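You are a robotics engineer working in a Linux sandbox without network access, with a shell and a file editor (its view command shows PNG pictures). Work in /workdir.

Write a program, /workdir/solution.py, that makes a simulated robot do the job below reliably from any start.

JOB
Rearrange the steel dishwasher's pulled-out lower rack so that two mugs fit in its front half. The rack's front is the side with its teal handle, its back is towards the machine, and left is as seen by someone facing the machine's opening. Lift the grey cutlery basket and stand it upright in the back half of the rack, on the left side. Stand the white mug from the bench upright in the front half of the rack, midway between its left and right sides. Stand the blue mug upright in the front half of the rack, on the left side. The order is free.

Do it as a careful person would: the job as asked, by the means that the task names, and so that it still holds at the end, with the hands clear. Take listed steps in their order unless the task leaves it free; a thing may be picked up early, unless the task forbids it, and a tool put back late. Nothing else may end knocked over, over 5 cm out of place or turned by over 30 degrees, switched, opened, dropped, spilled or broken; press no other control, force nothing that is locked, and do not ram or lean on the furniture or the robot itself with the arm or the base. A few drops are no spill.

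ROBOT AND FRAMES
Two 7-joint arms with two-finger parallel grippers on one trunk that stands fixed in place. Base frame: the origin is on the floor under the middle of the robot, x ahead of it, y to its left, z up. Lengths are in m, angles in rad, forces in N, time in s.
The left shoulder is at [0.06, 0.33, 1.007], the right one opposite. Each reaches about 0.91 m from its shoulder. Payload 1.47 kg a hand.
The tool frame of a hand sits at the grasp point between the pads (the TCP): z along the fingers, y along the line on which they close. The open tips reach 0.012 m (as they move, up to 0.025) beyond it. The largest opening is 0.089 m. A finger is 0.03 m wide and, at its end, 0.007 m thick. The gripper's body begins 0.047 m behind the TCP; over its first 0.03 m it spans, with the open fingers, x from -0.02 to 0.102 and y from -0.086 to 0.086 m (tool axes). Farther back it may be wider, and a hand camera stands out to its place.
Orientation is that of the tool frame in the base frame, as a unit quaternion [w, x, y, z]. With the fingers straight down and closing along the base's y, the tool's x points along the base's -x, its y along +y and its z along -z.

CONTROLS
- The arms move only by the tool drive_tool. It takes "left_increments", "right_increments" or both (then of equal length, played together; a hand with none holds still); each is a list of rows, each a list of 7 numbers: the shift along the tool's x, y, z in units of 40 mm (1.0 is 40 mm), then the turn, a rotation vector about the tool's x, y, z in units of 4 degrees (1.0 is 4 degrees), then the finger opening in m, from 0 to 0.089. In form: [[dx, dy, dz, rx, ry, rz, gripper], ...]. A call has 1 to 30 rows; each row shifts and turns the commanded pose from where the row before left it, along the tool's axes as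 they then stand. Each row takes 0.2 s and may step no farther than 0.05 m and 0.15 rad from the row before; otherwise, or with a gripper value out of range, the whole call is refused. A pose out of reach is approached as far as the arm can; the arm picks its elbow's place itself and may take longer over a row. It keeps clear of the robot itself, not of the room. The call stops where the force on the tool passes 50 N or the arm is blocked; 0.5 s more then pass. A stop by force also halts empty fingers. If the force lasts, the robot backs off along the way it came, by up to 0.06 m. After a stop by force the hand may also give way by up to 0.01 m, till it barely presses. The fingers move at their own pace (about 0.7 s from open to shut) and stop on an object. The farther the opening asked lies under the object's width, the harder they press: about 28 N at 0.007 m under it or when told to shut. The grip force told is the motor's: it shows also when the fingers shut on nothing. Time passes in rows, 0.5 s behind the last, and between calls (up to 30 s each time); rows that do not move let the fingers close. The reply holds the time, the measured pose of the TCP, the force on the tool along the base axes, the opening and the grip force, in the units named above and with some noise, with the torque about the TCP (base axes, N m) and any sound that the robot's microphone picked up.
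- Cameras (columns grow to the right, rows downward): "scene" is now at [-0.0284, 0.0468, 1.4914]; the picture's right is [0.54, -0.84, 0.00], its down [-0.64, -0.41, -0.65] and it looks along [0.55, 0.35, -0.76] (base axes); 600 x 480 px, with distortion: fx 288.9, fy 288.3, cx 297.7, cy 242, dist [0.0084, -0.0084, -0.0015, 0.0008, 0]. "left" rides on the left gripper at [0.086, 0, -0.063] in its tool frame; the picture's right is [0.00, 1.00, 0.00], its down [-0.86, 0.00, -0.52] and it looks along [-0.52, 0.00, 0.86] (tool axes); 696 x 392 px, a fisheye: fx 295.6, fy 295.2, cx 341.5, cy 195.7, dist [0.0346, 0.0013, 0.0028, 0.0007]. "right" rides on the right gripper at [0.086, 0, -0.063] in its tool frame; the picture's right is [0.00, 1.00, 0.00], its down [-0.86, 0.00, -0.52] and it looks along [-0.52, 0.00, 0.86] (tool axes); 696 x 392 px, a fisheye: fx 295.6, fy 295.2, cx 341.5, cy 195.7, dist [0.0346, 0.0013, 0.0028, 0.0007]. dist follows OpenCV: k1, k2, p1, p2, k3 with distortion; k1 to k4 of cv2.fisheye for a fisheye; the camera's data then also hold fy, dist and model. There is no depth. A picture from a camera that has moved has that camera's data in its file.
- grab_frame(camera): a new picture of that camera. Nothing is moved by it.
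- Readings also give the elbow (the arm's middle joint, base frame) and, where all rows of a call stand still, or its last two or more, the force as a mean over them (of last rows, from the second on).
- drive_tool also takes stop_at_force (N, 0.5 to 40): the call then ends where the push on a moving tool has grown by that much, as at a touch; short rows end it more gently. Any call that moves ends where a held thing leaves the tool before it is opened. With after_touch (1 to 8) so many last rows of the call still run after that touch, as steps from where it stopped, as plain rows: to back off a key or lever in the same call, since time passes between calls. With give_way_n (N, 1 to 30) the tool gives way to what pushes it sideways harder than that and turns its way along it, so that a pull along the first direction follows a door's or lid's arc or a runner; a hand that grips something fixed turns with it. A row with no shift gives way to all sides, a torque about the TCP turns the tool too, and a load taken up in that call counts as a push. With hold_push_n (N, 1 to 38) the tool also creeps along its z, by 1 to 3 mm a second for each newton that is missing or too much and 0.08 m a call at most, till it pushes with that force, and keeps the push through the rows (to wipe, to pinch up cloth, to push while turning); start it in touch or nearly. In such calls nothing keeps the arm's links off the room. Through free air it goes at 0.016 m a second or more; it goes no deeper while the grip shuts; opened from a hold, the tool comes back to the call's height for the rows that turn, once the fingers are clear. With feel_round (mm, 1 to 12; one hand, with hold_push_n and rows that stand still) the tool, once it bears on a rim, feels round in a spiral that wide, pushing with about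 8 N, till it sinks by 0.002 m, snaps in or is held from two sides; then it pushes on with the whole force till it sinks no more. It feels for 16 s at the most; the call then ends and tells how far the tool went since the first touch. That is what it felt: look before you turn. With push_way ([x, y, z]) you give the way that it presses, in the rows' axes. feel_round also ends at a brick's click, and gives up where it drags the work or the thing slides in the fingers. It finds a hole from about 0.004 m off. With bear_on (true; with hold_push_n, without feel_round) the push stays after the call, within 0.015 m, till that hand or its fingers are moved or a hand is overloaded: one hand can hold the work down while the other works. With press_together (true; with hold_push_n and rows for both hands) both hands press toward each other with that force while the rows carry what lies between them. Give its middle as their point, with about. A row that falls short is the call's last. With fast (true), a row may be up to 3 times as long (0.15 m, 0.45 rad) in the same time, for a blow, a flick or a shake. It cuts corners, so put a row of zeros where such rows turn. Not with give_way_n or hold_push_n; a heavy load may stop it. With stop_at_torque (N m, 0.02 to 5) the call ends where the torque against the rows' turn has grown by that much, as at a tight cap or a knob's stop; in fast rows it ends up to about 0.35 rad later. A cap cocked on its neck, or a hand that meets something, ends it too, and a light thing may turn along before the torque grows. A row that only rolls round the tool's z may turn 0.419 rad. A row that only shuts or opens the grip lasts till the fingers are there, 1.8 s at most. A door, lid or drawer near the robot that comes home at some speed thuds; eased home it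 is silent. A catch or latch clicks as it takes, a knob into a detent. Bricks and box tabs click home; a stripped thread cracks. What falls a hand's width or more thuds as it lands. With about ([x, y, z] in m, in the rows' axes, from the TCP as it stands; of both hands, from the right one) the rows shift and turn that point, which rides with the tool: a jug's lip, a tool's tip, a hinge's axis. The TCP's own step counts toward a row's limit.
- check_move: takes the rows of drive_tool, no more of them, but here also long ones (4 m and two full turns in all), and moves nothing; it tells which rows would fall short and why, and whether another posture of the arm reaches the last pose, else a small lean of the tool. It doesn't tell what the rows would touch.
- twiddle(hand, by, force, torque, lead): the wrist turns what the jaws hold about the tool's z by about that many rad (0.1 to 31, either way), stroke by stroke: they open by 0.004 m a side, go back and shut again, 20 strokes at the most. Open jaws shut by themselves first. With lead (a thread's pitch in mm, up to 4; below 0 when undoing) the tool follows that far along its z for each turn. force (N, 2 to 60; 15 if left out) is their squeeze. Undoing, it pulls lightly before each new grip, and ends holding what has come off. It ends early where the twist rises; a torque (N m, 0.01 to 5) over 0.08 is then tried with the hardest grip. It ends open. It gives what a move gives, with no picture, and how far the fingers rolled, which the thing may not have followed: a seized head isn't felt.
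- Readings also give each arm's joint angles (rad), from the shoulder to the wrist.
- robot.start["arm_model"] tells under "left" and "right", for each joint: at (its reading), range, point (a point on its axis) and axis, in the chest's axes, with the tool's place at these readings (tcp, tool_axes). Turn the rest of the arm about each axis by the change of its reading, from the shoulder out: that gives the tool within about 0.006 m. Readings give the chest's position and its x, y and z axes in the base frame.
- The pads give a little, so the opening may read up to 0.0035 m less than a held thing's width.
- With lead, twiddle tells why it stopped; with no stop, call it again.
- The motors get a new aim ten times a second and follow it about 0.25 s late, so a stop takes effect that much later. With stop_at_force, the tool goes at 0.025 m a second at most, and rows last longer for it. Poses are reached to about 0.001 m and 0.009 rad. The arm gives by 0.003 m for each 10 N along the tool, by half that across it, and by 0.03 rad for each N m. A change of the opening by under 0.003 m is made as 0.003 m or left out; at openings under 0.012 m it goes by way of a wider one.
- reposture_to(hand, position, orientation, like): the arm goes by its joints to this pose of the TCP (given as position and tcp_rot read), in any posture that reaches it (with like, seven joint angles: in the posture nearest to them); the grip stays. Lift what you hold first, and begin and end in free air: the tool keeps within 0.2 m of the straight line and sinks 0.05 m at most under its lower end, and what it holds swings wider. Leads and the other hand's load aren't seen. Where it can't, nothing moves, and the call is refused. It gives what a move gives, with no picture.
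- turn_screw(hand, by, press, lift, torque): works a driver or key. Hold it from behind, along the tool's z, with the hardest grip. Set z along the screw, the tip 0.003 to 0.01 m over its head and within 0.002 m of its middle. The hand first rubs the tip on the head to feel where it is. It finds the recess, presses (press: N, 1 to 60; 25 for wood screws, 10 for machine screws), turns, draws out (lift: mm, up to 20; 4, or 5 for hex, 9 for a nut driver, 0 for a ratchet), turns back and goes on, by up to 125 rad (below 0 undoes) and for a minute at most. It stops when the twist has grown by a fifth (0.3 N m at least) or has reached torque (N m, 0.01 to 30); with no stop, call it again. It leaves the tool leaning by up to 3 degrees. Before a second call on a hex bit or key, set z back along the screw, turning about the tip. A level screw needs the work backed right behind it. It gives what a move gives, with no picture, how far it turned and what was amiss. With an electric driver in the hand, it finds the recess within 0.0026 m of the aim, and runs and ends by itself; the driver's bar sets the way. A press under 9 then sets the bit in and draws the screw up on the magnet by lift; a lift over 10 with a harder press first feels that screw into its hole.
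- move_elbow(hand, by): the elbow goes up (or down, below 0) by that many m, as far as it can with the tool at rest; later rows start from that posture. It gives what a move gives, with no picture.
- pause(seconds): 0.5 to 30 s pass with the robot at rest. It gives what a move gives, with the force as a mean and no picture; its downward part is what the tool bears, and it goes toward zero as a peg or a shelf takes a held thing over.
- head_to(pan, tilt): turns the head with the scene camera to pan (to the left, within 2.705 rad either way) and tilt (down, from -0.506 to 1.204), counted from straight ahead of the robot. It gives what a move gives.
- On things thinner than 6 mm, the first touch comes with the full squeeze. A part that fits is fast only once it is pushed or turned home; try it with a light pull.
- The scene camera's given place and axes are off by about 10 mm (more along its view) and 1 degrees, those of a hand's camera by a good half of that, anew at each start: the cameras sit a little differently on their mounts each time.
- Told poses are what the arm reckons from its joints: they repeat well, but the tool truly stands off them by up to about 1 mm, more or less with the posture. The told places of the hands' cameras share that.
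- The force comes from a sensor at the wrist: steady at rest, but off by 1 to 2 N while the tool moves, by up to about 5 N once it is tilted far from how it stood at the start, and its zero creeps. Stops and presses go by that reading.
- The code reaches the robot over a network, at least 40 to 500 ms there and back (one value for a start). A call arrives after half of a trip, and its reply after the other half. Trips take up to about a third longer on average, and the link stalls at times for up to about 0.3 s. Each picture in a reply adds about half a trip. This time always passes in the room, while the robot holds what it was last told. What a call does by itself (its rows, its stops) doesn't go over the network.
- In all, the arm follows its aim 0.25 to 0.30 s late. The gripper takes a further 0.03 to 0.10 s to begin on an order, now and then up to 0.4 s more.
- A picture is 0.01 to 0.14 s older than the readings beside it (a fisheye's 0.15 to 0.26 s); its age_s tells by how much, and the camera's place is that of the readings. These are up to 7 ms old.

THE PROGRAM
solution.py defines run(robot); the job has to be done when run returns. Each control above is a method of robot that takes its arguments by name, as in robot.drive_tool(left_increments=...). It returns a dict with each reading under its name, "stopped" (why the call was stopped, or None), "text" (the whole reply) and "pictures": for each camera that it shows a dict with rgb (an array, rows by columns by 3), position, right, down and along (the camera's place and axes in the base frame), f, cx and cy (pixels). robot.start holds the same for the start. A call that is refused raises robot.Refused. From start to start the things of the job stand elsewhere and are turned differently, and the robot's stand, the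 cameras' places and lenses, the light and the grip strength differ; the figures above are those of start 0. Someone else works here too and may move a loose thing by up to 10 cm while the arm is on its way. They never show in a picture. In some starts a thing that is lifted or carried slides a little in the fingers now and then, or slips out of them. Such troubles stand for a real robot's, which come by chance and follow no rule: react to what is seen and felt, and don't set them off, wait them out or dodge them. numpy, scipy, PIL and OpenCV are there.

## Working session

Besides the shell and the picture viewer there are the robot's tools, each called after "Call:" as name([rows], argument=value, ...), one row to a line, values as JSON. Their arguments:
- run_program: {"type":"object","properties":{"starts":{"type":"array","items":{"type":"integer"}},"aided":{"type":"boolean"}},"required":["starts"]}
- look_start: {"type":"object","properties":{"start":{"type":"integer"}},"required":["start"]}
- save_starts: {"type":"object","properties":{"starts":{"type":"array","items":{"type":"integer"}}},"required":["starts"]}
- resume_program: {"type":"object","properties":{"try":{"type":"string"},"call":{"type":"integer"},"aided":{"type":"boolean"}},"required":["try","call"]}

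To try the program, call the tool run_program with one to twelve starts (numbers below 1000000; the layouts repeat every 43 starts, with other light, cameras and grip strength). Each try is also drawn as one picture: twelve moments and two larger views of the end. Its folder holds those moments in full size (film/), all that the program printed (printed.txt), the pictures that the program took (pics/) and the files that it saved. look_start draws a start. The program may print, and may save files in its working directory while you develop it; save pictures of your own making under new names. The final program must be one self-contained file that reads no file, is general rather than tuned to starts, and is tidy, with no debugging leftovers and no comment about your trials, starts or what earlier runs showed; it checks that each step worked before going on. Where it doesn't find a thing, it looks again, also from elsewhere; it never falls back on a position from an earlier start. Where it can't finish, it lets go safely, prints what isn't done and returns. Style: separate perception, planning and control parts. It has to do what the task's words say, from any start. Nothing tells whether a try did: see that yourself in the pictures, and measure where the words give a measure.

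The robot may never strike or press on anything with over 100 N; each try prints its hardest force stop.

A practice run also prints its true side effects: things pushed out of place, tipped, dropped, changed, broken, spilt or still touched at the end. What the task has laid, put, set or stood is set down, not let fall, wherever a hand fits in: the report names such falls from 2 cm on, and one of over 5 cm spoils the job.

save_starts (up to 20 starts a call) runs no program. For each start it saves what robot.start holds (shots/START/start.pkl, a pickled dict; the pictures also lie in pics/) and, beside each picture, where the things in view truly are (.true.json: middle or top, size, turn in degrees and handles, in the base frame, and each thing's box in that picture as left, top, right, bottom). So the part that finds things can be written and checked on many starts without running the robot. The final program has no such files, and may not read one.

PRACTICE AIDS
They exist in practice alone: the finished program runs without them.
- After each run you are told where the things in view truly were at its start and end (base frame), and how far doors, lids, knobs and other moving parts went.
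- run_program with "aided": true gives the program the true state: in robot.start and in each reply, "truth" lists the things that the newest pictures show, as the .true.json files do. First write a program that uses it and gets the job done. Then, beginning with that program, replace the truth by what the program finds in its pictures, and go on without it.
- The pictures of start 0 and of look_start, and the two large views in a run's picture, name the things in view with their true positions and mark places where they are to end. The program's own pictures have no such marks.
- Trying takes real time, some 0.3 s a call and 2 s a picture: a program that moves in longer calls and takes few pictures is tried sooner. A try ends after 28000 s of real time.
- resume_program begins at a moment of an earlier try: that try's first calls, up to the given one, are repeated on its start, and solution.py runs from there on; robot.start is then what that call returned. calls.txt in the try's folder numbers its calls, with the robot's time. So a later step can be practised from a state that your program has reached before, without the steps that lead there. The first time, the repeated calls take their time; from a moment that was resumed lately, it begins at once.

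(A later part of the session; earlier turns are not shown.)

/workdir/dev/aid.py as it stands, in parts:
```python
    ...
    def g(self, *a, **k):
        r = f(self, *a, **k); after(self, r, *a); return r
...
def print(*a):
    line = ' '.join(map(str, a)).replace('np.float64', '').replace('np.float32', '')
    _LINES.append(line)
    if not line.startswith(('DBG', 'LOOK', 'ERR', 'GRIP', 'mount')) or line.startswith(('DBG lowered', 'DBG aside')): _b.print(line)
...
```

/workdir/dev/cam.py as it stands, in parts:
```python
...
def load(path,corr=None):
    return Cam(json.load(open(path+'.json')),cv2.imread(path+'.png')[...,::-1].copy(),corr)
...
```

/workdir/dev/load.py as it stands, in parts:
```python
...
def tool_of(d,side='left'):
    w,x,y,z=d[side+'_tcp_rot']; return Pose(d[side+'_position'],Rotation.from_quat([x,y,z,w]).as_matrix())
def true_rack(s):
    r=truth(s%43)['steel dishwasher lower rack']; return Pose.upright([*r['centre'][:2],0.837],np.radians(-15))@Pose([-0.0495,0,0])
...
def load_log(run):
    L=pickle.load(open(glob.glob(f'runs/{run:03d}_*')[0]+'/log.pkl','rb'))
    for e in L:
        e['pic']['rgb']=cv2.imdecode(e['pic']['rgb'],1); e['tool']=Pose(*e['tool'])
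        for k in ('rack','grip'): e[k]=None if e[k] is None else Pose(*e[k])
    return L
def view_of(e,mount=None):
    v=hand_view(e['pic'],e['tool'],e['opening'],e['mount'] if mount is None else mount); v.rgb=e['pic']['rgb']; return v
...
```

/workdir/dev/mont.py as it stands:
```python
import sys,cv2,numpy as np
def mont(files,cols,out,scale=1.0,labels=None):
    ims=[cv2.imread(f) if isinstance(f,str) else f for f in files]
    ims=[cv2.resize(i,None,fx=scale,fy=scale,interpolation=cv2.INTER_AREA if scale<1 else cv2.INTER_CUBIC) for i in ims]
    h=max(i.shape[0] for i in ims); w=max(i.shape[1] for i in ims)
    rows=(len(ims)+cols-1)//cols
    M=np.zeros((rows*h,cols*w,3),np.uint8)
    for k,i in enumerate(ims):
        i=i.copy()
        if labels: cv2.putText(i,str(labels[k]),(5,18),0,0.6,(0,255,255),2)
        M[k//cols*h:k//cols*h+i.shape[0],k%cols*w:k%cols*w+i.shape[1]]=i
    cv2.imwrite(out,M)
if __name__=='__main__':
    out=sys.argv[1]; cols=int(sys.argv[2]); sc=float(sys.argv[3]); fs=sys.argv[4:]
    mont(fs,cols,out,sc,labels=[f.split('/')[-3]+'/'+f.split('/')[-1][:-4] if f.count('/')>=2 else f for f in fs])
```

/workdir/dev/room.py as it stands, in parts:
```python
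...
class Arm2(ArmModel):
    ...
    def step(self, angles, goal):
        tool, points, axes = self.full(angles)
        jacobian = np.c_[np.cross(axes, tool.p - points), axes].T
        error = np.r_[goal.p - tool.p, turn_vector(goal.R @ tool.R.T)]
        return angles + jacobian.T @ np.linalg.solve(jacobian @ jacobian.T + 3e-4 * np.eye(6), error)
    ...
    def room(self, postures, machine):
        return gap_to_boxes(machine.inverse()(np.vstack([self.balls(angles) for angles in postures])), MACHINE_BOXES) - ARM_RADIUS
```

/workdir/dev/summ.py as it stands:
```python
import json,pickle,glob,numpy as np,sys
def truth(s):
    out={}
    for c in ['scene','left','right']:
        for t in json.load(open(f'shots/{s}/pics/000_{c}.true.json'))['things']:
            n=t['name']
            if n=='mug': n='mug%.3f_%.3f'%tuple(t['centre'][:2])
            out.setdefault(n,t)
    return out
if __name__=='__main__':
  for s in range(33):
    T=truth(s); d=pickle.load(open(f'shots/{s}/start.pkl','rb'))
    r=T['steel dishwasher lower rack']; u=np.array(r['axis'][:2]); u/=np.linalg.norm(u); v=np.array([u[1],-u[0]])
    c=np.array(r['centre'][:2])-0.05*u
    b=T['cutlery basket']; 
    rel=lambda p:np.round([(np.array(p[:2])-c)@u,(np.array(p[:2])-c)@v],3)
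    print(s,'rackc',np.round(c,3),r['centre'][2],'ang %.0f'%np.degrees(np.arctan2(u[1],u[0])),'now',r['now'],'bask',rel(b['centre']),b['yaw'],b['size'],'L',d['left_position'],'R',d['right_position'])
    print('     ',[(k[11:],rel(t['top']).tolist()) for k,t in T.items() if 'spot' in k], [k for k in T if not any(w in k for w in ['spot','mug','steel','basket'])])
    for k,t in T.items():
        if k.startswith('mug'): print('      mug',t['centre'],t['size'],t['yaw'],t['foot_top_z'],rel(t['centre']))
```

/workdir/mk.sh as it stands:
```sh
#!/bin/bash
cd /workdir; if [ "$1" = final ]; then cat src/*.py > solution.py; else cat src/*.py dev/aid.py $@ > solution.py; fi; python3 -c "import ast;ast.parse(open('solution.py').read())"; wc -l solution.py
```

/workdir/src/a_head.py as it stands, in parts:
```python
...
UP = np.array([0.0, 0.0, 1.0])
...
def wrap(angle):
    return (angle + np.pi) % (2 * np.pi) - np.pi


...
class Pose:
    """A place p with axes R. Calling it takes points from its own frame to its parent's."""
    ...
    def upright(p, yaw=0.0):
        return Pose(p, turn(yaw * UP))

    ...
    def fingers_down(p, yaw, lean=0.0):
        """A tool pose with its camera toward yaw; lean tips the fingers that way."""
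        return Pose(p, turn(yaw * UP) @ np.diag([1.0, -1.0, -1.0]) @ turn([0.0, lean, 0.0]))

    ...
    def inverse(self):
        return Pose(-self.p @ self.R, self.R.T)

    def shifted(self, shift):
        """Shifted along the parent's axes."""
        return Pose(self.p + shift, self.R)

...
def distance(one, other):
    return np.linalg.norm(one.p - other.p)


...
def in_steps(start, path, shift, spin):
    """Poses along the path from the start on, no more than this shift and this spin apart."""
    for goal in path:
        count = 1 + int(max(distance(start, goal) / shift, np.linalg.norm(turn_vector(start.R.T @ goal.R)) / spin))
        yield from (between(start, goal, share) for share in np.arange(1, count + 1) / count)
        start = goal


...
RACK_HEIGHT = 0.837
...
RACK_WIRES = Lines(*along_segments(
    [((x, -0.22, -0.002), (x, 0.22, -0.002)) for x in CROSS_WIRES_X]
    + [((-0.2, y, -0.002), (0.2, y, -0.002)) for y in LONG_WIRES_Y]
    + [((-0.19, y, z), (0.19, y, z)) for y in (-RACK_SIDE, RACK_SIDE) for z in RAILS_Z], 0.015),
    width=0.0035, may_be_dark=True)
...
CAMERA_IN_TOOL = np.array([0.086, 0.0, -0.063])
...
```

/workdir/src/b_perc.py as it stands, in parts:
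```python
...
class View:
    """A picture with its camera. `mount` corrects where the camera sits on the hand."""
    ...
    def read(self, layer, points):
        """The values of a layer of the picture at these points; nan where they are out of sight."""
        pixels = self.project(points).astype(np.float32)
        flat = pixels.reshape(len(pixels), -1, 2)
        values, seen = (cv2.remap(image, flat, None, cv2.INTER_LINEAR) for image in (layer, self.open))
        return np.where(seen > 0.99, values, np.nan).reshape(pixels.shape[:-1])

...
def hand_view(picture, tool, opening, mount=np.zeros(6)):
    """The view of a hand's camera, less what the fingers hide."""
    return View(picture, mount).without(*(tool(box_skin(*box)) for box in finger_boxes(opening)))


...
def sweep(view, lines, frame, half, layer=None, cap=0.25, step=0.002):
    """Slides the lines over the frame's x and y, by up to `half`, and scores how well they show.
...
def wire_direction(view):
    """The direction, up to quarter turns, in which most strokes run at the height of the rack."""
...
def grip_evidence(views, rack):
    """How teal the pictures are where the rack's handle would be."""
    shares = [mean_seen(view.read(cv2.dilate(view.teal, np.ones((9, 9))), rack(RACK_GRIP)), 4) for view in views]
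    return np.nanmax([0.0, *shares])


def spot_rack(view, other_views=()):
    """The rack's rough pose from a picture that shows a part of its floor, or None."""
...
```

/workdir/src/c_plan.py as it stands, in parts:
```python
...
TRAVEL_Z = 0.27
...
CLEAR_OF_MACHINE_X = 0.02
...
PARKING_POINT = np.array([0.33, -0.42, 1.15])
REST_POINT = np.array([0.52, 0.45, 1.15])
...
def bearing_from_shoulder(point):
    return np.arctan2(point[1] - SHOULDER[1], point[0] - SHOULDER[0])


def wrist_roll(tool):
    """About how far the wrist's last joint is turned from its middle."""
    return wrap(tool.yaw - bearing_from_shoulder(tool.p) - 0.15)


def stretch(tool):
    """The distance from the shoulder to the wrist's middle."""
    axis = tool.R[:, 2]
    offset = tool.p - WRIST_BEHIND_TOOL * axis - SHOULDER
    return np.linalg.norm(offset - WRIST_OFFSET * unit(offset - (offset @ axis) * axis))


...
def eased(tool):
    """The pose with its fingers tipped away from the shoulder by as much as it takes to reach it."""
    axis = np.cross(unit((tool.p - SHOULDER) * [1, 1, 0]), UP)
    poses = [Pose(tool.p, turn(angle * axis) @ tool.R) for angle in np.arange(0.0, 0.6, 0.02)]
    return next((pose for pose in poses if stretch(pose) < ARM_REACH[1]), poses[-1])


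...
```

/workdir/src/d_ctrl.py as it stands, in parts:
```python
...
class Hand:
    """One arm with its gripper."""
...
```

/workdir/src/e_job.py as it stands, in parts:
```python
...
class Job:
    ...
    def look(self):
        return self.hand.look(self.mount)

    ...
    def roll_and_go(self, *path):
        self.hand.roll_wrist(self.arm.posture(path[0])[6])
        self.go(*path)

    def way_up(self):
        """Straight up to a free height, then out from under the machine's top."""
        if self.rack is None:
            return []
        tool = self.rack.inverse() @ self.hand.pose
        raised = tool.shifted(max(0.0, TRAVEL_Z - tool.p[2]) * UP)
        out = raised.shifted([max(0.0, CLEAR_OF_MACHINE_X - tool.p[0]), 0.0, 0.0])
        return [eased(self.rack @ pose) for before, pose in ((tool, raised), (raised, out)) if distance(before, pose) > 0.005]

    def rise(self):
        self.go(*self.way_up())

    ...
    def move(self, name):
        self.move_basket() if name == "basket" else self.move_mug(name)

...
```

View /workdir/v/a.png

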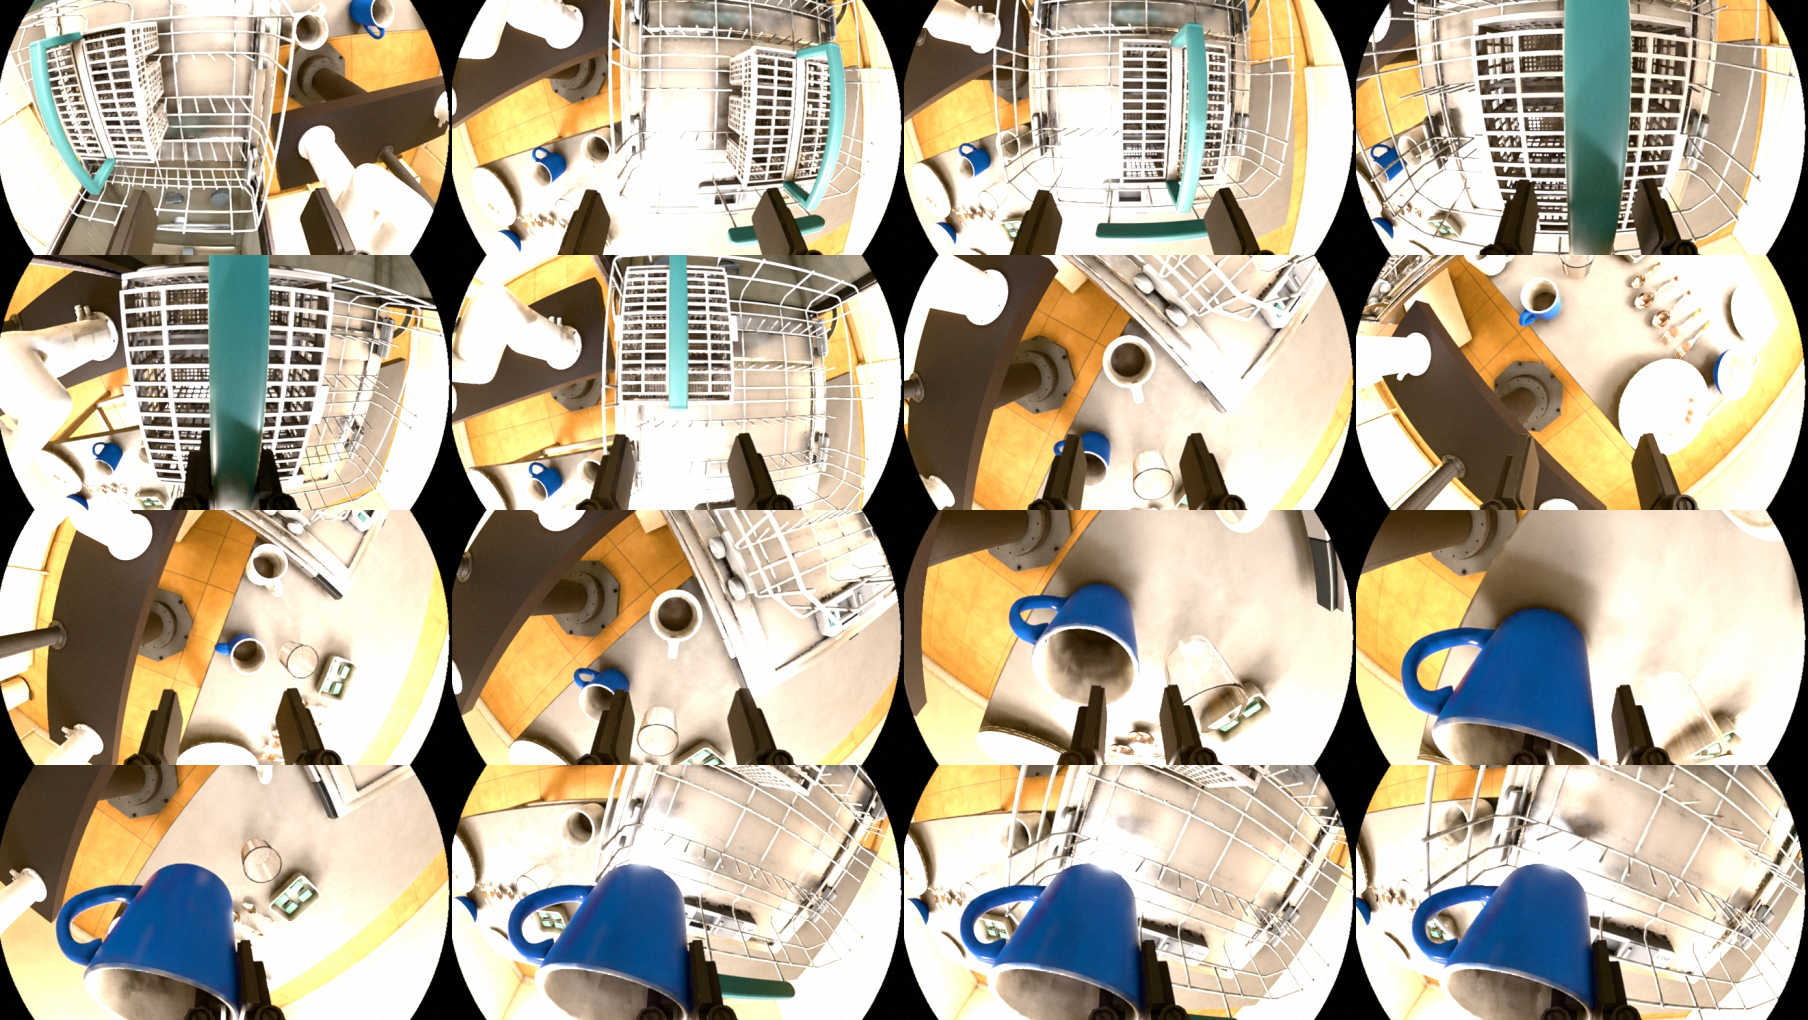

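Call:
save_starts(starts=[43,44,45,46,47,48,49,50,51,52,53,54,55,56,57,58,59,60,61,62])

```text
shots/43: start.pkl, pics/000_scene.true.json, pics/000_right.true.json, pics/000_left.true.json
shots/44: start.pkl, pics/000_scene.true.json, pics/000_right.true.json, pics/000_left.true.json
shots/45: start.pkl, pics/000_scene.true.json, pics/000_right.true.json, pics/000_left.true.json
shots/46: start.pkl, pics/000_scene.true.json, pics/000_right.true.json, pics/000_left.true.json
shots/47: start.pkl, pics/000_scene.true.json, pics/000_right.true.json, pics/000_left.true.json
shots/48: start.pkl, pics/000_scene.true.json, pics/000_right.true.json, pics/000_left.true.json
shots/49: start.pkl, pics/000_scene.true.json, pics/000_right.true.json, pics/000_left.true.json
shots/50: start.pkl, pics/000_scene.true.json, pics/000_right.true.json, pics/000_left.true.json
shots/51: start.pkl, pics/000_scene.true.json, pics/000_right.true.json, pics/000_left.true.json
shots/52: start.pkl, pics/000_scene.true.json, pics/000_right.true.json, pics/000_left.true.json
shots/53: start.pkl, pics/000_scene.true.json, pics/000_right.true.json, pics/000_left.true.json
shots/54: start.pkl, pics/000_scene.true.json, pics/000_right.true.json, pics/000_left.true.json
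shots/55: start.pkl, pics/000_scene.true.json, pics/000_right.true.json, pics/000_left.true.json
shots/56: start.pkl, pics/000_scene.true.json, pics/000_right.true.json, pics/000_left.true.json
shots/57: start.pkl, pics/000_scene.true.json, pics/000_right.true.json, pics/000_left.true.json
shots/58: start.pkl, pics/000_scene.true.json, pics/000_right.true.json, pics/000_left.true.json
shots/59: start.pkl, pics/000_scene.true.json, pics/000_right.true.json, pics/000_left.true.json
shots/60: start.pkl, pics/000_scene.true.json, pics/000_right.true.json, pics/000_left.true.json
shots/61: start.pkl, pics/000_scene.true.json, pics/000_right.true.json, pics/000_left.true.json
shots/62: start.pkl, pics/000_scene.true.json, pics/000_right.true.json, pics/000_left.true.json
```

Call:
save_starts(starts=[63,64,65,66,67,68,69,70,71,72,73,74,75,86,87,88,89,90,91,92])

```text
shots/63: start.pkl, pics/000_scene.true.json, pics/000_right.true.json, pics/000_left.true.json
shots/64: start.pkl, pics/000_scene.true.json, pics/000_right.true.json, pics/000_left.true.json
shots/65: start.pkl, pics/000_scene.true.json, pics/000_right.true.json, pics/000_left.true.json
shots/66: start.pkl, pics/000_scene.true.json, pics/000_right.true.json, pics/000_left.true.json
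shots/67: start.pkl, pics/000_scene.true.json, pics/000_right.true.json, pics/000_left.true.json
shots/68: start.pkl, pics/000_scene.true.json, pics/000_right.true.json, pics/000_left.true.json
shots/69: start.pkl, pics/000_scene.true.json, pics/000_right.true.json, pics/000_left.true.json
shots/70: start.pkl, pics/000_scene.true.json, pics/000_right.true.json, pics/000_left.true.json
shots/71: start.pkl, pics/000_scene.true.json, pics/000_right.true.json, pics/000_left.true.json
shots/72: start.pkl, pics/000_scene.true.json, pics/000_right.true.json, pics/000_left.true.json
shots/73: start.pkl, pics/000_scene.true.json, pics/000_right.true.json, pics/000_left.true.json
shots/74: start.pkl, pics/000_scene.true.json, pics/000_right.true.json, pics/000_left.true.json
shots/75: start.pkl, pics/000_scene.true.json, pics/000_right.true.json, pics/000_left.true.json
shots/86: start.pkl, pics/000_scene.true.json, pics/000_right.true.json, pics/000_left.true.json
shots/87: start.pkl, pics/000_scene.true.json, pics/000_right.true.json, pics/000_left.true.json
shots/88: start.pkl, pics/000_scene.true.json, pics/000_right.true.json, pics/000_left.true.json
shots/89: start.pkl, pics/000_scene.true.json, pics/000_right.true.json, pics/000_left.true.json
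shots/90: start.pkl, pics/000_scene.true.json, pics/000_right.true.json, pics/000_left.true.json
shots/91: start.pkl, pics/000_scene.true.json, pics/000_right.true.json, pics/000_left.true.json
shots/92: start.pkl, pics/000_scene.true.json, pics/000_right.true.json, pics/000_left.true.json
```

Call:
save_starts(starts=[93,94,95,96,97,98,99,100,101,102,103,104,105,106,107,108,109,110,111,112])

```text
shots/93: start.pkl, pics/000_scene.true.json, pics/000_right.true.json, pics/000_left.true.json
shots/94: start.pkl, pics/000_scene.true.json, pics/000_right.true.json, pics/000_left.true.json
shots/95: start.pkl, pics/000_scene.true.json, pics/000_right.true.json, pics/000_left.true.json
shots/96: start.pkl, pics/000_scene.true.json, pics/000_right.true.json, pics/000_left.true.json
shots/97: start.pkl, pics/000_scene.true.json, pics/000_right.true.json, pics/000_left.true.json
shots/98: start.pkl, pics/000_scene.true.json, pics/000_right.true.json, pics/000_left.true.json
shots/99: start.pkl, pics/000_scene.true.json, pics/000_right.true.json, pics/000_left.true.json
shots/100: start.pkl, pics/000_scene.true.json, pics/000_right.true.json, pics/000_left.true.json
shots/101: start.pkl, pics/000_scene.true.json, pics/000_right.true.json, pics/000_left.true.json
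shots/102: start.pkl, pics/000_scene.true.json, pics/000_right.true.json, pics/000_left.true.json
shots/103: start.pkl, pics/000_scene.true.json, pics/000_right.true.json, pics/000_left.true.json
shots/104: start.pkl, pics/000_scene.true.json, pics/000_right.true.json, pics/000_left.true.json
shots/105: start.pkl, pics/000_scene.true.json, pics/000_right.true.json, pics/000_left.true.json
shots/106: start.pkl, pics/000_scene.true.json, pics/000_right.true.json, pics/000_left.true.json
shots/107: start.pkl, pics/000_scene.true.json, pics/000_right.true.json, pics/000_left.true.json
shots/108: start.pkl, pics/000_scene.true.json, pics/000_right.true.json, pics/000_left.true.json
shots/109: start.pkl, pics/000_scene.true.json, pics/000_right.true.json, pics/000_left.true.json
shots/110: start.pkl, pics/000_scene.true.json, pics/000_right.true.json, pics/000_left.true.json
shots/111: start.pkl, pics/000_scene.true.json, pics/000_right.true.json, pics/000_left.true.json
shots/112: start.pkl, pics/000_scene.true.json, pics/000_right.true.json, pics/000_left.true.json
```

Call:
save_starts(starts=[113,114,115,116,117,118,129,130,131,132,133,134,135,136,137,138,139,140,141,142])

```text
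shots/113: start.pkl, pics/000_scene.true.json, pics/000_right.true.json, pics/000_left.true.json
shots/114: start.pkl, pics/000_scene.true.json, pics/000_right.true.json, pics/000_left.true.json
shots/115: start.pkl, pics/000_scene.true.json, pics/000_right.true.json, pics/000_left.true.json
shots/116: start.pkl, pics/000_scene.true.json, pics/000_right.true.json, pics/000_left.true.json
shots/117: start.pkl, pics/000_scene.true.json, pics/000_right.true.json, pics/000_left.true.json
shots/118: start.pkl, pics/000_scene.true.json, pics/000_right.true.json, pics/000_left.true.json
shots/129: start.pkl, pics/000_scene.true.json, pics/000_right.true.json, pics/000_left.true.json
shots/130: start.pkl, pics/000_scene.true.json, pics/000_right.true.json, pics/000_left.true.json
shots/131: start.pkl, pics/000_scene.true.json, pics/000_right.true.json, pics/000_left.true.json
shots/132: start.pkl, pics/000_scene.true.json, pics/000_right.true.json, pics/000_left.true.json
shots/133: start.pkl, pics/000_scene.true.json, pics/000_right.true.json, pics/000_left.true.json
shots/134: start.pkl, pics/000_scene.true.json, pics/000_right.true.json, pics/000_left.true.json
shots/135: start.pkl, pics/000_scene.true.json, pics/000_right.true.json, pics/000_left.true.json
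shots/136: start.pkl, pics/000_scene.true.json, pics/000_right.true.json, pics/000_left.true.json
shots/137: start.pkl, pics/000_scene.true.json, pics/000_right.true.json, pics/000_left.true.json
shots/138: start.pkl, pics/000_scene.true.json, pics/000_right.true.json, pics/000_left.true.json
shots/139: start.pkl, pics/000_scene.true.json, pics/000_right.true.json, pics/000_left.true.json
shots/140: start.pkl, pics/000_scene.true.json, pics/000_right.true.json, pics/000_left.true.json
shots/141: start.pkl, pics/000_scene.true.json, pics/000_right.true.json, pics/000_left.true.json
shots/142: start.pkl, pics/000_scene.true.json, pics/000_right.true.json, pics/000_left.true.json
```

```bash
cd /workdir && cat > dev/t5.py <<'E'
exec(open('dev/load.py').read())
print_=print; LOG=[]
def print(*a): LOG.append(a)
from multiprocessing import Pool
def f(s):
    st=pickle.load(open(f'shots/{s}/start.pkl','rb')); g=np.asarray(st['pictures']['left']['rgb']).astype(np.float32); c=g[60:330,150:550]
    grey=c.mean(-1); lap=cv2.Laplacian(grey,-1); noise=np.median(abs(lap)); sharp=np.percentile(abs(lap),98)/np.percentile(abs(cv2.Laplacian(cv2.GaussianBlur(grey,(0,0),1.5),-1)),98)
    v=hand_view(st['pictures']['left'],tool_of(st),st['left_gripper_width']); r=spot_rack(v,[View(st['pictures']['scene'])]); t=true_rack(s)
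    m=c.mean((0,1))
    return s,int(c.mean()),round(m[0]/m[2],2),round(m[1]*2/(m[0]+m[2]),2),round(noise,1),round(sharp,1),LOG[-1][1],None if r is None else round(1000*distance(r,t)),None if r is None else round(np.degrees(wrap(r.yaw-t.yaw)),1)
R=Pool(2).map(f,sorted(int(d[6:]) for d in glob.glob('shots/*')))
pickle.dump(R,open('v/stats.pkl','wb'))
for k,n in ((1,'mean'),(2,'r/b'),(3,'g'),(4,'noise'),(5,'sharp'),(6,'support')):
    S=sorted(R,key=lambda r:r[k]); print_(n,[(r[0],float(r[k])) for r in S[:6]],'...',[(r[0],float(r[k])) for r in S[-7:]])
print_('bad',[r for r in R if r[7] is None or r[7]>22 or abs(r[8])>2.5])
S=sorted(R,key=lambda r:r[1]); ids=[r[0] for r in S[:3]+S[-5:]]+[r[0] for r in sorted(R,key=lambda r:r[2])[:2]]+[r[0] for r in sorted(R,key=lambda r:r[5])[:2]]
mont([f'shots/{s}/pics/000_left.png' for s in ids],4,'v/a.png',0.6,labels=ids)
E
time python3 dev/t5.py | sed 's/np.float..//g'
```

```text
mean [(66, 90.0), (28, 93.0), (53, 93.0), (14, 94.0), (95, 94.0), (138, 95.0)] ... [(89, 148.0), (141, 148.0), (88, 151.0), (118, 153.0), (137, 155.0), (27, 158.0), (18, 210.0)]
r/b [(114, 1.0), (23, 1.0199999809265137), (66, 1.0299999713897705), (131, 1.0299999713897705), (99, 1.0499999523162842), (106, 1.0499999523162842)] ... [(116, 1.2400000095367432), (30, 1.25), (70, 1.25), (14, 1.2599999904632568), (55, 1.2599999904632568), (22, 1.2999999523162842), (93, 1.2999999523162842)]
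g [(3, 0.9800000190734863), (9, 0.9800000190734863), (11, 0.9800000190734863), (65, 0.9800000190734863), (86, 0.9800000190734863), (97, 0.9800000190734863)] ... [(129, 1.0199999809265137), (130, 1.0199999809265137), (6, 1.0299999713897705), (16, 1.0299999713897705), (30, 1.0299999713897705), (110, 1.0299999713897705), (114, 1.0299999713897705)]
noise [(64, 2.299999952316284), (114, 3.0), (10, 3.299999952316284), (44, 3.299999952316284), (57, 3.700000047683716), (137, 3.700000047683716)] ... [(45, 9.0), (113, 9.0), (4, 9.300000190734863), (70, 9.300000190734863), (109, 9.300000190734863), (23, 9.699999809265137), (105, 9.699999809265137)]
sharp [(89, 2.700000047683716), (67, 2.799999952316284), (22, 2.9000000953674316), (30, 2.9000000953674316), (64, 3.0), (112, 3.0999999046325684)] ... [(93, 6.800000190734863), (17, 6.900000095367432), (50, 6.900000095367432), (12, 7.0), (21, 7.0), (61, 7.0), (23, 7.400000095367432)]
support [(88, 0.27), (74, 0.3), (10, 0.31), (106, 0.32), (64, 0.35), (104, 0.35)] ... [(46, 0.65), (61, 0.65), (23, 0.66), (73, 0.66), (118, 0.66), (113, 0.67), (63, 0.68)]
bad [(0, 118, (1.17), (1.0), (5.7), (5.5), (0.47), 45, (0.7)), (8, 141, (1.16), (1.0), (7.0), (4.0), (0.4), 40, (0.2)), (10, 132, (1.17), (0.99), (3.3), (5.4), (0.31), 51, (0.8)), (22, 131, (1.3), (0.99), (4.3), (2.9), (0.39), 44, (0.0)), (44, 131, (1.13), (1.0), (3.3), (5.8), (0.42), 66, (0.6)), (53, 93, (1.14), (0.99), (6.0), (3.5), (0.39), 14, (-90.1)), (58, 123, (1.15), (0.99), (6.3), (3.3), (0.44), 37, (-0.2)), (64, 125, (1.16), (1.01), (2.3), (3.0), (0.35), 193, (-0.0)), (66, 90, (1.03), (1.01), (7.3), (6.6), (0.54), 33, (-0.4)), (67, 125, (1.14), (1.01), (5.0), (2.8), (0.5), 42, (-0.5)), (74, 139, (1.16), (1.0), (7.3), (6.5), (0.3), 59, (-90.3)), (88, 151, (1.24), (1.01), (5.0), (4.7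), (0.27), 199, (-179.3)), (91, 130, (1.14), (1.0), (6.0), (3.8), (0.36), 198, (0.7)), (99, 107, (1.05), (1.0), (5.3), (5.9), (0.41), 163, (179.0)), (104, 114, (1.19), (1.0), (5.3), (4.2), (0.35), 39, (-0.4)), (106, 130, (1.05), (1.01), (4.7), (5.7), (0.32), 202, (-0.3)), (114, 104, (1.0), (1.03), (3.0), (3.3), (0.39), 162, (0.2))]
real	2m35.890s
user	4m43.287s
sys	0m8.790s
```

View /workdir/v/a.png

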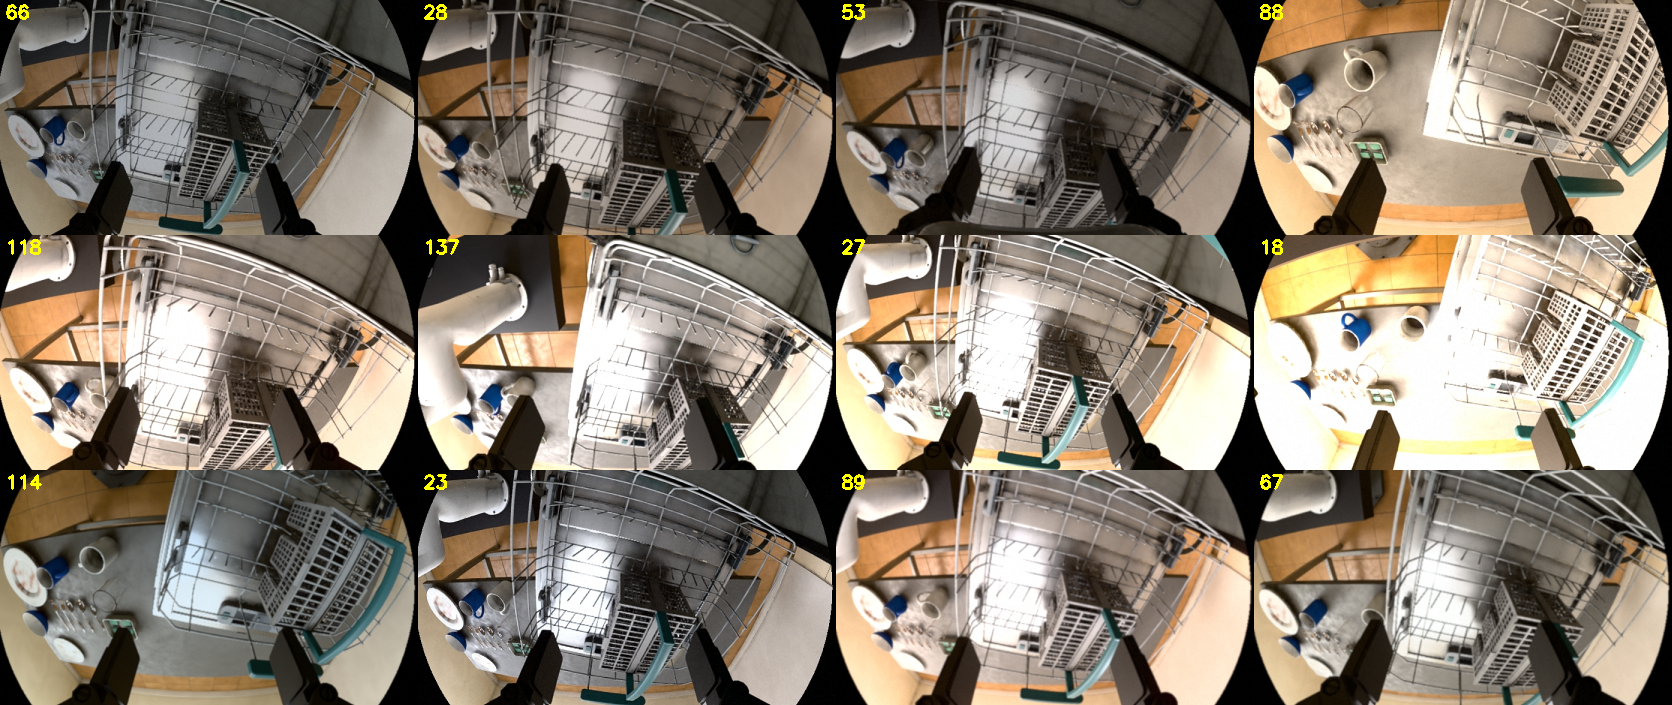

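```bash
cd /workdir && cat dev/room.py; cat > dev/t6.py <<'E'
exec(open('dev/load.py').read())
exec(open('dev/room.py').read())
S=sorted(int(d[6:]) for d in glob.glob('shots/*')); A=[]; E=[]
for s in S:
    st=pickle.load(open(f'shots/{s}/start.pkl','rb')); p=st['pictures']['left']; t=tool_of(st); v=View(p); c=t.inverse()@v.told; r=true_rack(s)
    A.append([*t.p,np.degrees(t.yaw)%360,np.degrees(t.tilt),*r.inverse()(t.p),*c.p,np.degrees(np.arctan2(c.R[0,2],c.R[2,2])),p['f'],p['cx'],p['cy'],*p['rgb'].shape[:2],*st['right_position']])
    M=Arm2(st); res=[]
    tl=r.inverse()@t; raised=tl.shifted(max(0,TRAVEL_Z-tl.p[2])*UP); out=raised.shifted([max(0,0.02-tl.p[0]),0,0])
    rest=Pose.fingers_down(REST_POINT,bearing_from_shoulder(REST_POINT)+wrist_roll(t))
    for path in ([r@raised,r@out,rest],[rest],[t.shifted([0.08,0,0]),rest],[t.shifted([max(0,0.35-t.p[0]),0,0]),rest]):
        q=np.array(st['left_joint angles']); qs=[q]
        for P in in_steps(t,path,0.02,0.07):
            for _ in range(2): q=M.step(q,P)
            qs.append(q)
        res.append(M.room(qs,r))
    E.append([s,M.room(qs[:1],r),*res])
A=np.array(A); print(A.min(0),A.max(0),sep='\n'); E=np.array(E); print('worse than start by',(E[:,1:2]-E[:,2:]).max(0)); print(E[np.argsort(E[:,3])[:12]]); print(E[np.argsort(E[:,3]-np.minimum(E[:,1],0.02))[:8]])
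E
time python3 dev/t6.py
```

```text
# The machine's inside, near wall and top, in the frame of the rack as it stands pulled out.
MACHINE_BOXES = [(np.array([-0.9, -0.3, -0.9]), np.array([-0.255, 0.3, 0.6])),
                 (np.array([-0.9, -0.305, -0.9]), np.array([-0.22, -0.265, 0.6])),
                 (np.array([-0.9, -0.325, 0.585]), np.array([-0.198, 0.325, 0.625]))]

ARM_RADIUS=0.048
class Arm2(ArmModel):
    def full(self, angles):
        moved, points, axes = Pose(), [], []
        for point, axis, R in zip(self.points, self.axes, turn(self.axes * (angles - self.angles)[:, None])):
            points.append(moved(point)); axes.append(moved.R @ axis)
            moved = moved @ Pose(point - R @ point, R)
        return moved @ self.tool, np.array(points), np.array(axes)
    def chain(self, angles): return self.full(angles)
    def step(self, angles, goal):
        tool, points, axes = self.full(angles)
        jacobian = np.c_[np.cross(axes, tool.p - points), axes].T
        error = np.r_[goal.p - tool.p, turn_vector(goal.R @ tool.R.T)]
        return angles + jacobian.T @ np.linalg.solve(jacobian @ jacobian.T + 3e-4 * np.eye(6), error)
    def balls(self, angles):
        tool, points, axes = self.full(angles)
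        elbow, wrist = points[3], points[5]
        bend = wrist + ((elbow - wrist) @ axes[4]) * axes[4]
        forearm = [elbow, elbow + 0.088 * axes[3], bend + 0.088 * axes[3] - 0.06 * axes[4], bend - 0.17 * axes[4],
                   wrist + 0.058 * axes[5], wrist, tool([0, 0, -0.28]), tool([0, 0, -0.1])]
        return along_segments([(bend, wrist), *zip(forearm, forearm[1:])], 0.04)[0]
    def room(self, postures, machine):
        return gap_to_boxes(machine.inverse()(np.vstack([self.balls(angles) for angles in postures])), MACHINE_BOXES) - ARM_RADIUS
[  0.0658   0.4573   1.0767 179.8854 179.6376  -0.1571  -0.2655   0.2397   0.0847  -0.0006  -0.0637 -31.2723 295.6    341.5    195.7    392.     696.
   0.3141   0.0059   1.0788]
[  0.4504   0.8207   1.1859 180.2292 180.       0.2039   0.029    0.3489   0.0865   0.0007  -0.0613 -30.9686 295.6    341.5    195.7    392.     696.
   0.4631   0.0774   1.1868]
worse than start by [0.0601 0.0601 0.0617 0.0604]
[[ 69.      -0.0178  -0.0182  -0.0178  -0.0178  -0.0178]
 [ 26.      -0.0178  -0.0178  -0.0178  -0.0178  -0.0178]
 [109.      -0.0177  -0.0178  -0.0177  -0.0177  -0.0177]
 [115.      -0.0167  -0.0168  -0.0167  -0.0167  -0.0167]
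 [ 56.      -0.0164  -0.0173  -0.0164  -0.0164  -0.0164]
 [ 61.      -0.016   -0.0162  -0.016   -0.016   -0.016 ]
 [ 13.      -0.0158  -0.0162  -0.0158  -0.0158  -0.0158]
 [ 27.      -0.0157  -0.0157  -0.0157  -0.0157  -0.0157]
 [ 68.      -0.0156  -0.0156  -0.0156  -0.0156  -0.0156]
 [108.      -0.0147  -0.0148  -0.0147  -0.0147  -0.0171]
 [ 66.      -0.0143  -0.0146  -0.0143  -0.0143  -0.0143]
 [ 52.      -0.0142  -0.0142  -0.0142  -0.0142  -0.0142]]
[[116.       0.0033   0.0033   0.0024  -0.0289   0.0033]
 [  0.       0.0024   0.0024   0.0024   0.0024   0.0024]
 [ 13.      -0.0158  -0.0162  -0.0158  -0.0158  -0.0158]
 [  1.      -0.009   -0.009   -0.009   -0.009   -0.009 ]
 [ 12.       0.0091   0.009    0.0091   0.0091   0.0091]
 [ 11.      -0.0057  -0.006   -0.0057  -0.0057  -0.0057]
 [  9.       0.0024   0.0024   0.0024   0.0024   0.0024]
 [ 14.      -0.0059  -0.0059  -0.0059  -0.0059  -0.0059]]
real	0m12.702s
user	0m12.290s
sys	0m0.480s
```

```bash
cd /workdir && cat > dev/bench.py <<'E'
exec(open('dev/load.py').read())
from multiprocessing import Pool
print_=print; LOG=[]
def print(*a): LOG.append(a)
def runs(*pats):
    seen={}
    for d in sorted(sum((glob.glob('runs/'+p+'*') for p in pats),[])):
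        if os.path.exists(d+'/log.pkl'): seen[int(d.split('start')[1])]=d[5:]
    return seen
def exposed(e,mean_to,L):
    if mean_to is None: return e
    s=int(e['start']); g=mean_to/np.asarray(pickle.load(open(f'shots/{s}/start.pkl','rb'))['pictures']['left']['rgb'])[60:330,150:550].mean()
    e=dict(e); e['pic']=dict(e['pic']); e['pic']['rgb']=np.clip(e['pic']['rgb'].astype(np.float32)*g,0,255).astype(np.uint8); return e
def log_of(d,gain=1.0):
    L=pickle.load(open('runs/'+d+'/log.pkl','rb'))
    for e in L:
        e['pic']['rgb']=np.clip(cv2.imdecode(e['pic']['rgb'],1).astype(np.float32)*gain,0,255).astype(np.uint8); e['tool']=Pose(*e['tool'])
        for k in ('rack','grip'): e[k]=None if e[k] is None else Pose(*e[k])
    return L
def show(x): print_(str(x).replace('np.float64','').replace('np.float32','').replace('array','').replace('np.True_','T').replace('np.False_','F'))
E
cat > dev/t7.py <<'E'
exec(open('dev/bench.py').read())
def f(a):
    s,d,g=a; L=log_of(d,g); t=true_rack(s); out=[]
    for e in (L[0],L[2]):
        view=view_of(e,np.zeros(6)); yaw,centre=wire_direction(view); C=[]
        for q in range(4):
            for score,pose in sweep(view,RACK_WIRES,Pose.upright(centre,yaw+q*np.pi/2),(0.36,0.36),cap=0.15)[:3]:
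                ok=distance(pose,t)<0.05 and abs(wrap(pose.yaw-t.yaw))<0.1
                C.append((ok,score,grip_evidence([view],pose)))
        out.append([max([(round(float(c[1]),2),round(float(c[2]),1)) for c in C if c[0]==k] or [(0,0)],key=lambda c:c[0]*(1+.5*c[1])) for k in (True,False)])
    return s,g,out
R=runs('017','018','019','020')
for r in Pool(2).map(f,[(s,d,g) for s,d in R.items() for g in ((1,) if s%3 else (1,1.9))]): show(r)
E
time python3 dev/t7.py
```

```text
(0, 1, [[(0.34, 0.0), (0.29, 0.0)], [(0.34, 1.0), (0.27, 0.0)]])
(0, 1.9, [[(0.35, 0.0), (0.27, 0.3)], [(0.28, 1.0), (0.21, 0.5)]])
(2, 1, [[(0.24, 0.0), (0.28, 0.0)], [(0.29, 1.0), (0.28, 0.0)]])
(3, 1, [[(0.33, 0.0), (0.26, 0.0)], [(0.18, 1.0), (0.16, 0.0)]])
(3, 1.9, [[(0.32, 0.0), (0.27, 0.0)], [(0.17, 1.0), (0.15, 0.0)]])
(17, 1, [[(0.36, 0.0), (0.31, 0.0)], [(0.24, 1.0), (0.24, 0.0)]])
(24, 1, [[(0.29, 1.0), (0.23, 0.0)], [(0.18, 1.0), (0.17, 0.0)]])
(24, 1.9, [[(0.29, 1.0), (0.23, 0.0)], [(0.16, 1.0), (0.16, 0.0)]])
(30, 1, [[(0.32, 0.0), (0.32, 0.0)], [(0.27, 0.0), (0.25, 0.0)]])
(30, 1.9, [[(0.33, 0.0), (0.33, 0.0)], [(0.25, 0.0), (0.24, 0.0)]])
(31, 1, [[(0.29, 0.0), (0.28, 0.0)], [(0.27, 1.0), (0.29, 0.0)]])
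(7, 1, [[(0.37, 0.0), (0.33, 0.0)], [(0.22, 1.0), (0.2, 0.0)]])
(8, 1, [[(0.39, 0.0), (0.27, 0.9)], [(0.28, 1.0), (0.23, 0.0)]])
(10, 1, [[(0.24, 1.0), (0.19, 0.9)], [(0, 0), (0.18, 0.0)]])
(11, 1, [[(0.35, 0.0), (0.29, 0.0)], [(0.26, 1.0), (0.23, 0.0)]])
(12, 1, [[(0.34, 0.0), (0.31, 0.0)], [(0.26, 1.0), (0.24, 0.0)]])
(12, 1.9, [[(0.36, 0.0), (0.3, 0.0)], [(0.25, 0.8), (0.23, 0.0)]])
(13, 1, [[(0.29, 0.0), (0.32, 0.0)], [(0.25, 0.7), (0.28, 0.0)]])
(4, 1, [[(0.21, 0.0), (0.24, 0.1)], [(0.21, 0.0), (0.22, 0.0)]])
(5, 1, [[(0.34, 0.0), (0.27, 0.0)], [(0.2, 0.0), (0.2, 0.0)]])
(6, 1, [[(0.28, 0.0), (0.28, 0.1)], [(0.29, 1.0), (0.29, 0.0)]])
(6, 1.9, [[(0.28, 0.0), (0.29, 0.1)], [(0.26, 1.0), (0.27, 0.0)]])
(9, 1, [[(0.38, 0.0), (0.31, 0.0)], [(0.23, 1.0), (0.22, 0.0)]])
(9, 1.9, [[(0.34, 0.0), (0.25, 0.6)], [(0.19, 1.0), (0.17, 0.0)]])
(14, 1, [[(0.29, 0.0), (0.3, 0.0)], [(0.28, 0.0), (0.27, 0.0)]])
(15, 1, [[(0.3, 0.0), (0.23, 0.0)], [(0.22, 0.0), (0.22, 0.0)]])
(15, 1.9, [[(0.3, 0.0), (0.24, 0.0)], [(0.18, 0.5), (0.2, 0.0)]])
(16, 1, [[(0.29, 0.0), (0.29, 0.1)], [(0.25, 0.0), (0.26, 0.0)]])
(18, 1, [[(0.24, 0.0), (0.26, 0.0)], [(0.2, 0.0), (0.21, 0.0)]])
(18, 1.9, [[(0.16, 0.0), (0.16, 0.0)], [(0.13, 0.0), (0.14, 0.0)]])
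(19, 1, [[(0.34, 0.0), (0.29, 0.0)], [(0.2, 0.8), (0.18, 0.0)]])
real	1m43.492s
user	3m10.833s
sys	0m6.586s
```

```bash
cd /workdir && python3 - <<'E'
p='src/e_job.py'; s=open(p).read()
old=s[s.index("    def way_up(self)"):s.index("    def rise(self)")]
new='''    def way_up(self):
        """Straight up to a free height, then out from under the machine's top."""
        way = [self.hand.pose, self.hand.pose.shifted(max(0.0, RACK_HEIGHT + TRAVEL_Z - self.hand.pose.p[2]) * UP)]
        if self.rack is not None:
            inside = CLEAR_OF_MACHINE_X - self.rack.inverse()(self.hand.pose.p)[0]
            way.append(way[-1].shifted(max(0.0, inside) * self.rack.R[:, 0]))
        return [eased(pose) for before, pose in zip(way, way[1:]) if distance(before, pose) > 0.005]

'''
s=s.replace(old,new)
open(p,'w').write(s)
E
cat > dev/e20.py <<'E'
def _run(robot):
    job = Job(robot)
    other = Hand(robot, "right"); other.move(Pose(PARKING_POINT, other.pose.R))
    job.rest()
    for p, yaw, lean in (((0.52, 0.55, 1.2), 0, 0.3), ((0.45, 0.65, 1.2), 30, 0.35)):
        job.roll_and_go(eased(Pose.fingers_down(p, np.radians(yaw), lean))); job.look()
E
./mk.sh dev/e20.py; python3 - <<'E'
exec(open('dev/load.py').read())
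for p, yaw, lean in (((0.52, 0.55, 1.2), 0, 0.3), ((0.45, 0.65, 1.2), 30, 0.35)):
    t=Pose.fingers_down(p, np.radians(yaw), lean); print(stretch(t),np.degrees(wrist_roll(t)),t([0,0,-0.247]),t(CAMERA_IN_TOOL))
E
```

```text
1329 solution.py
0.5526483435051635 -34.15433209878616 [0.447 0.55  1.436] [0.5835 0.55   1.2856]
0.5307503831451351 -17.9636841693271 [0.3767 0.6077 1.432 ] [0.5013 0.6796 1.2887]
```

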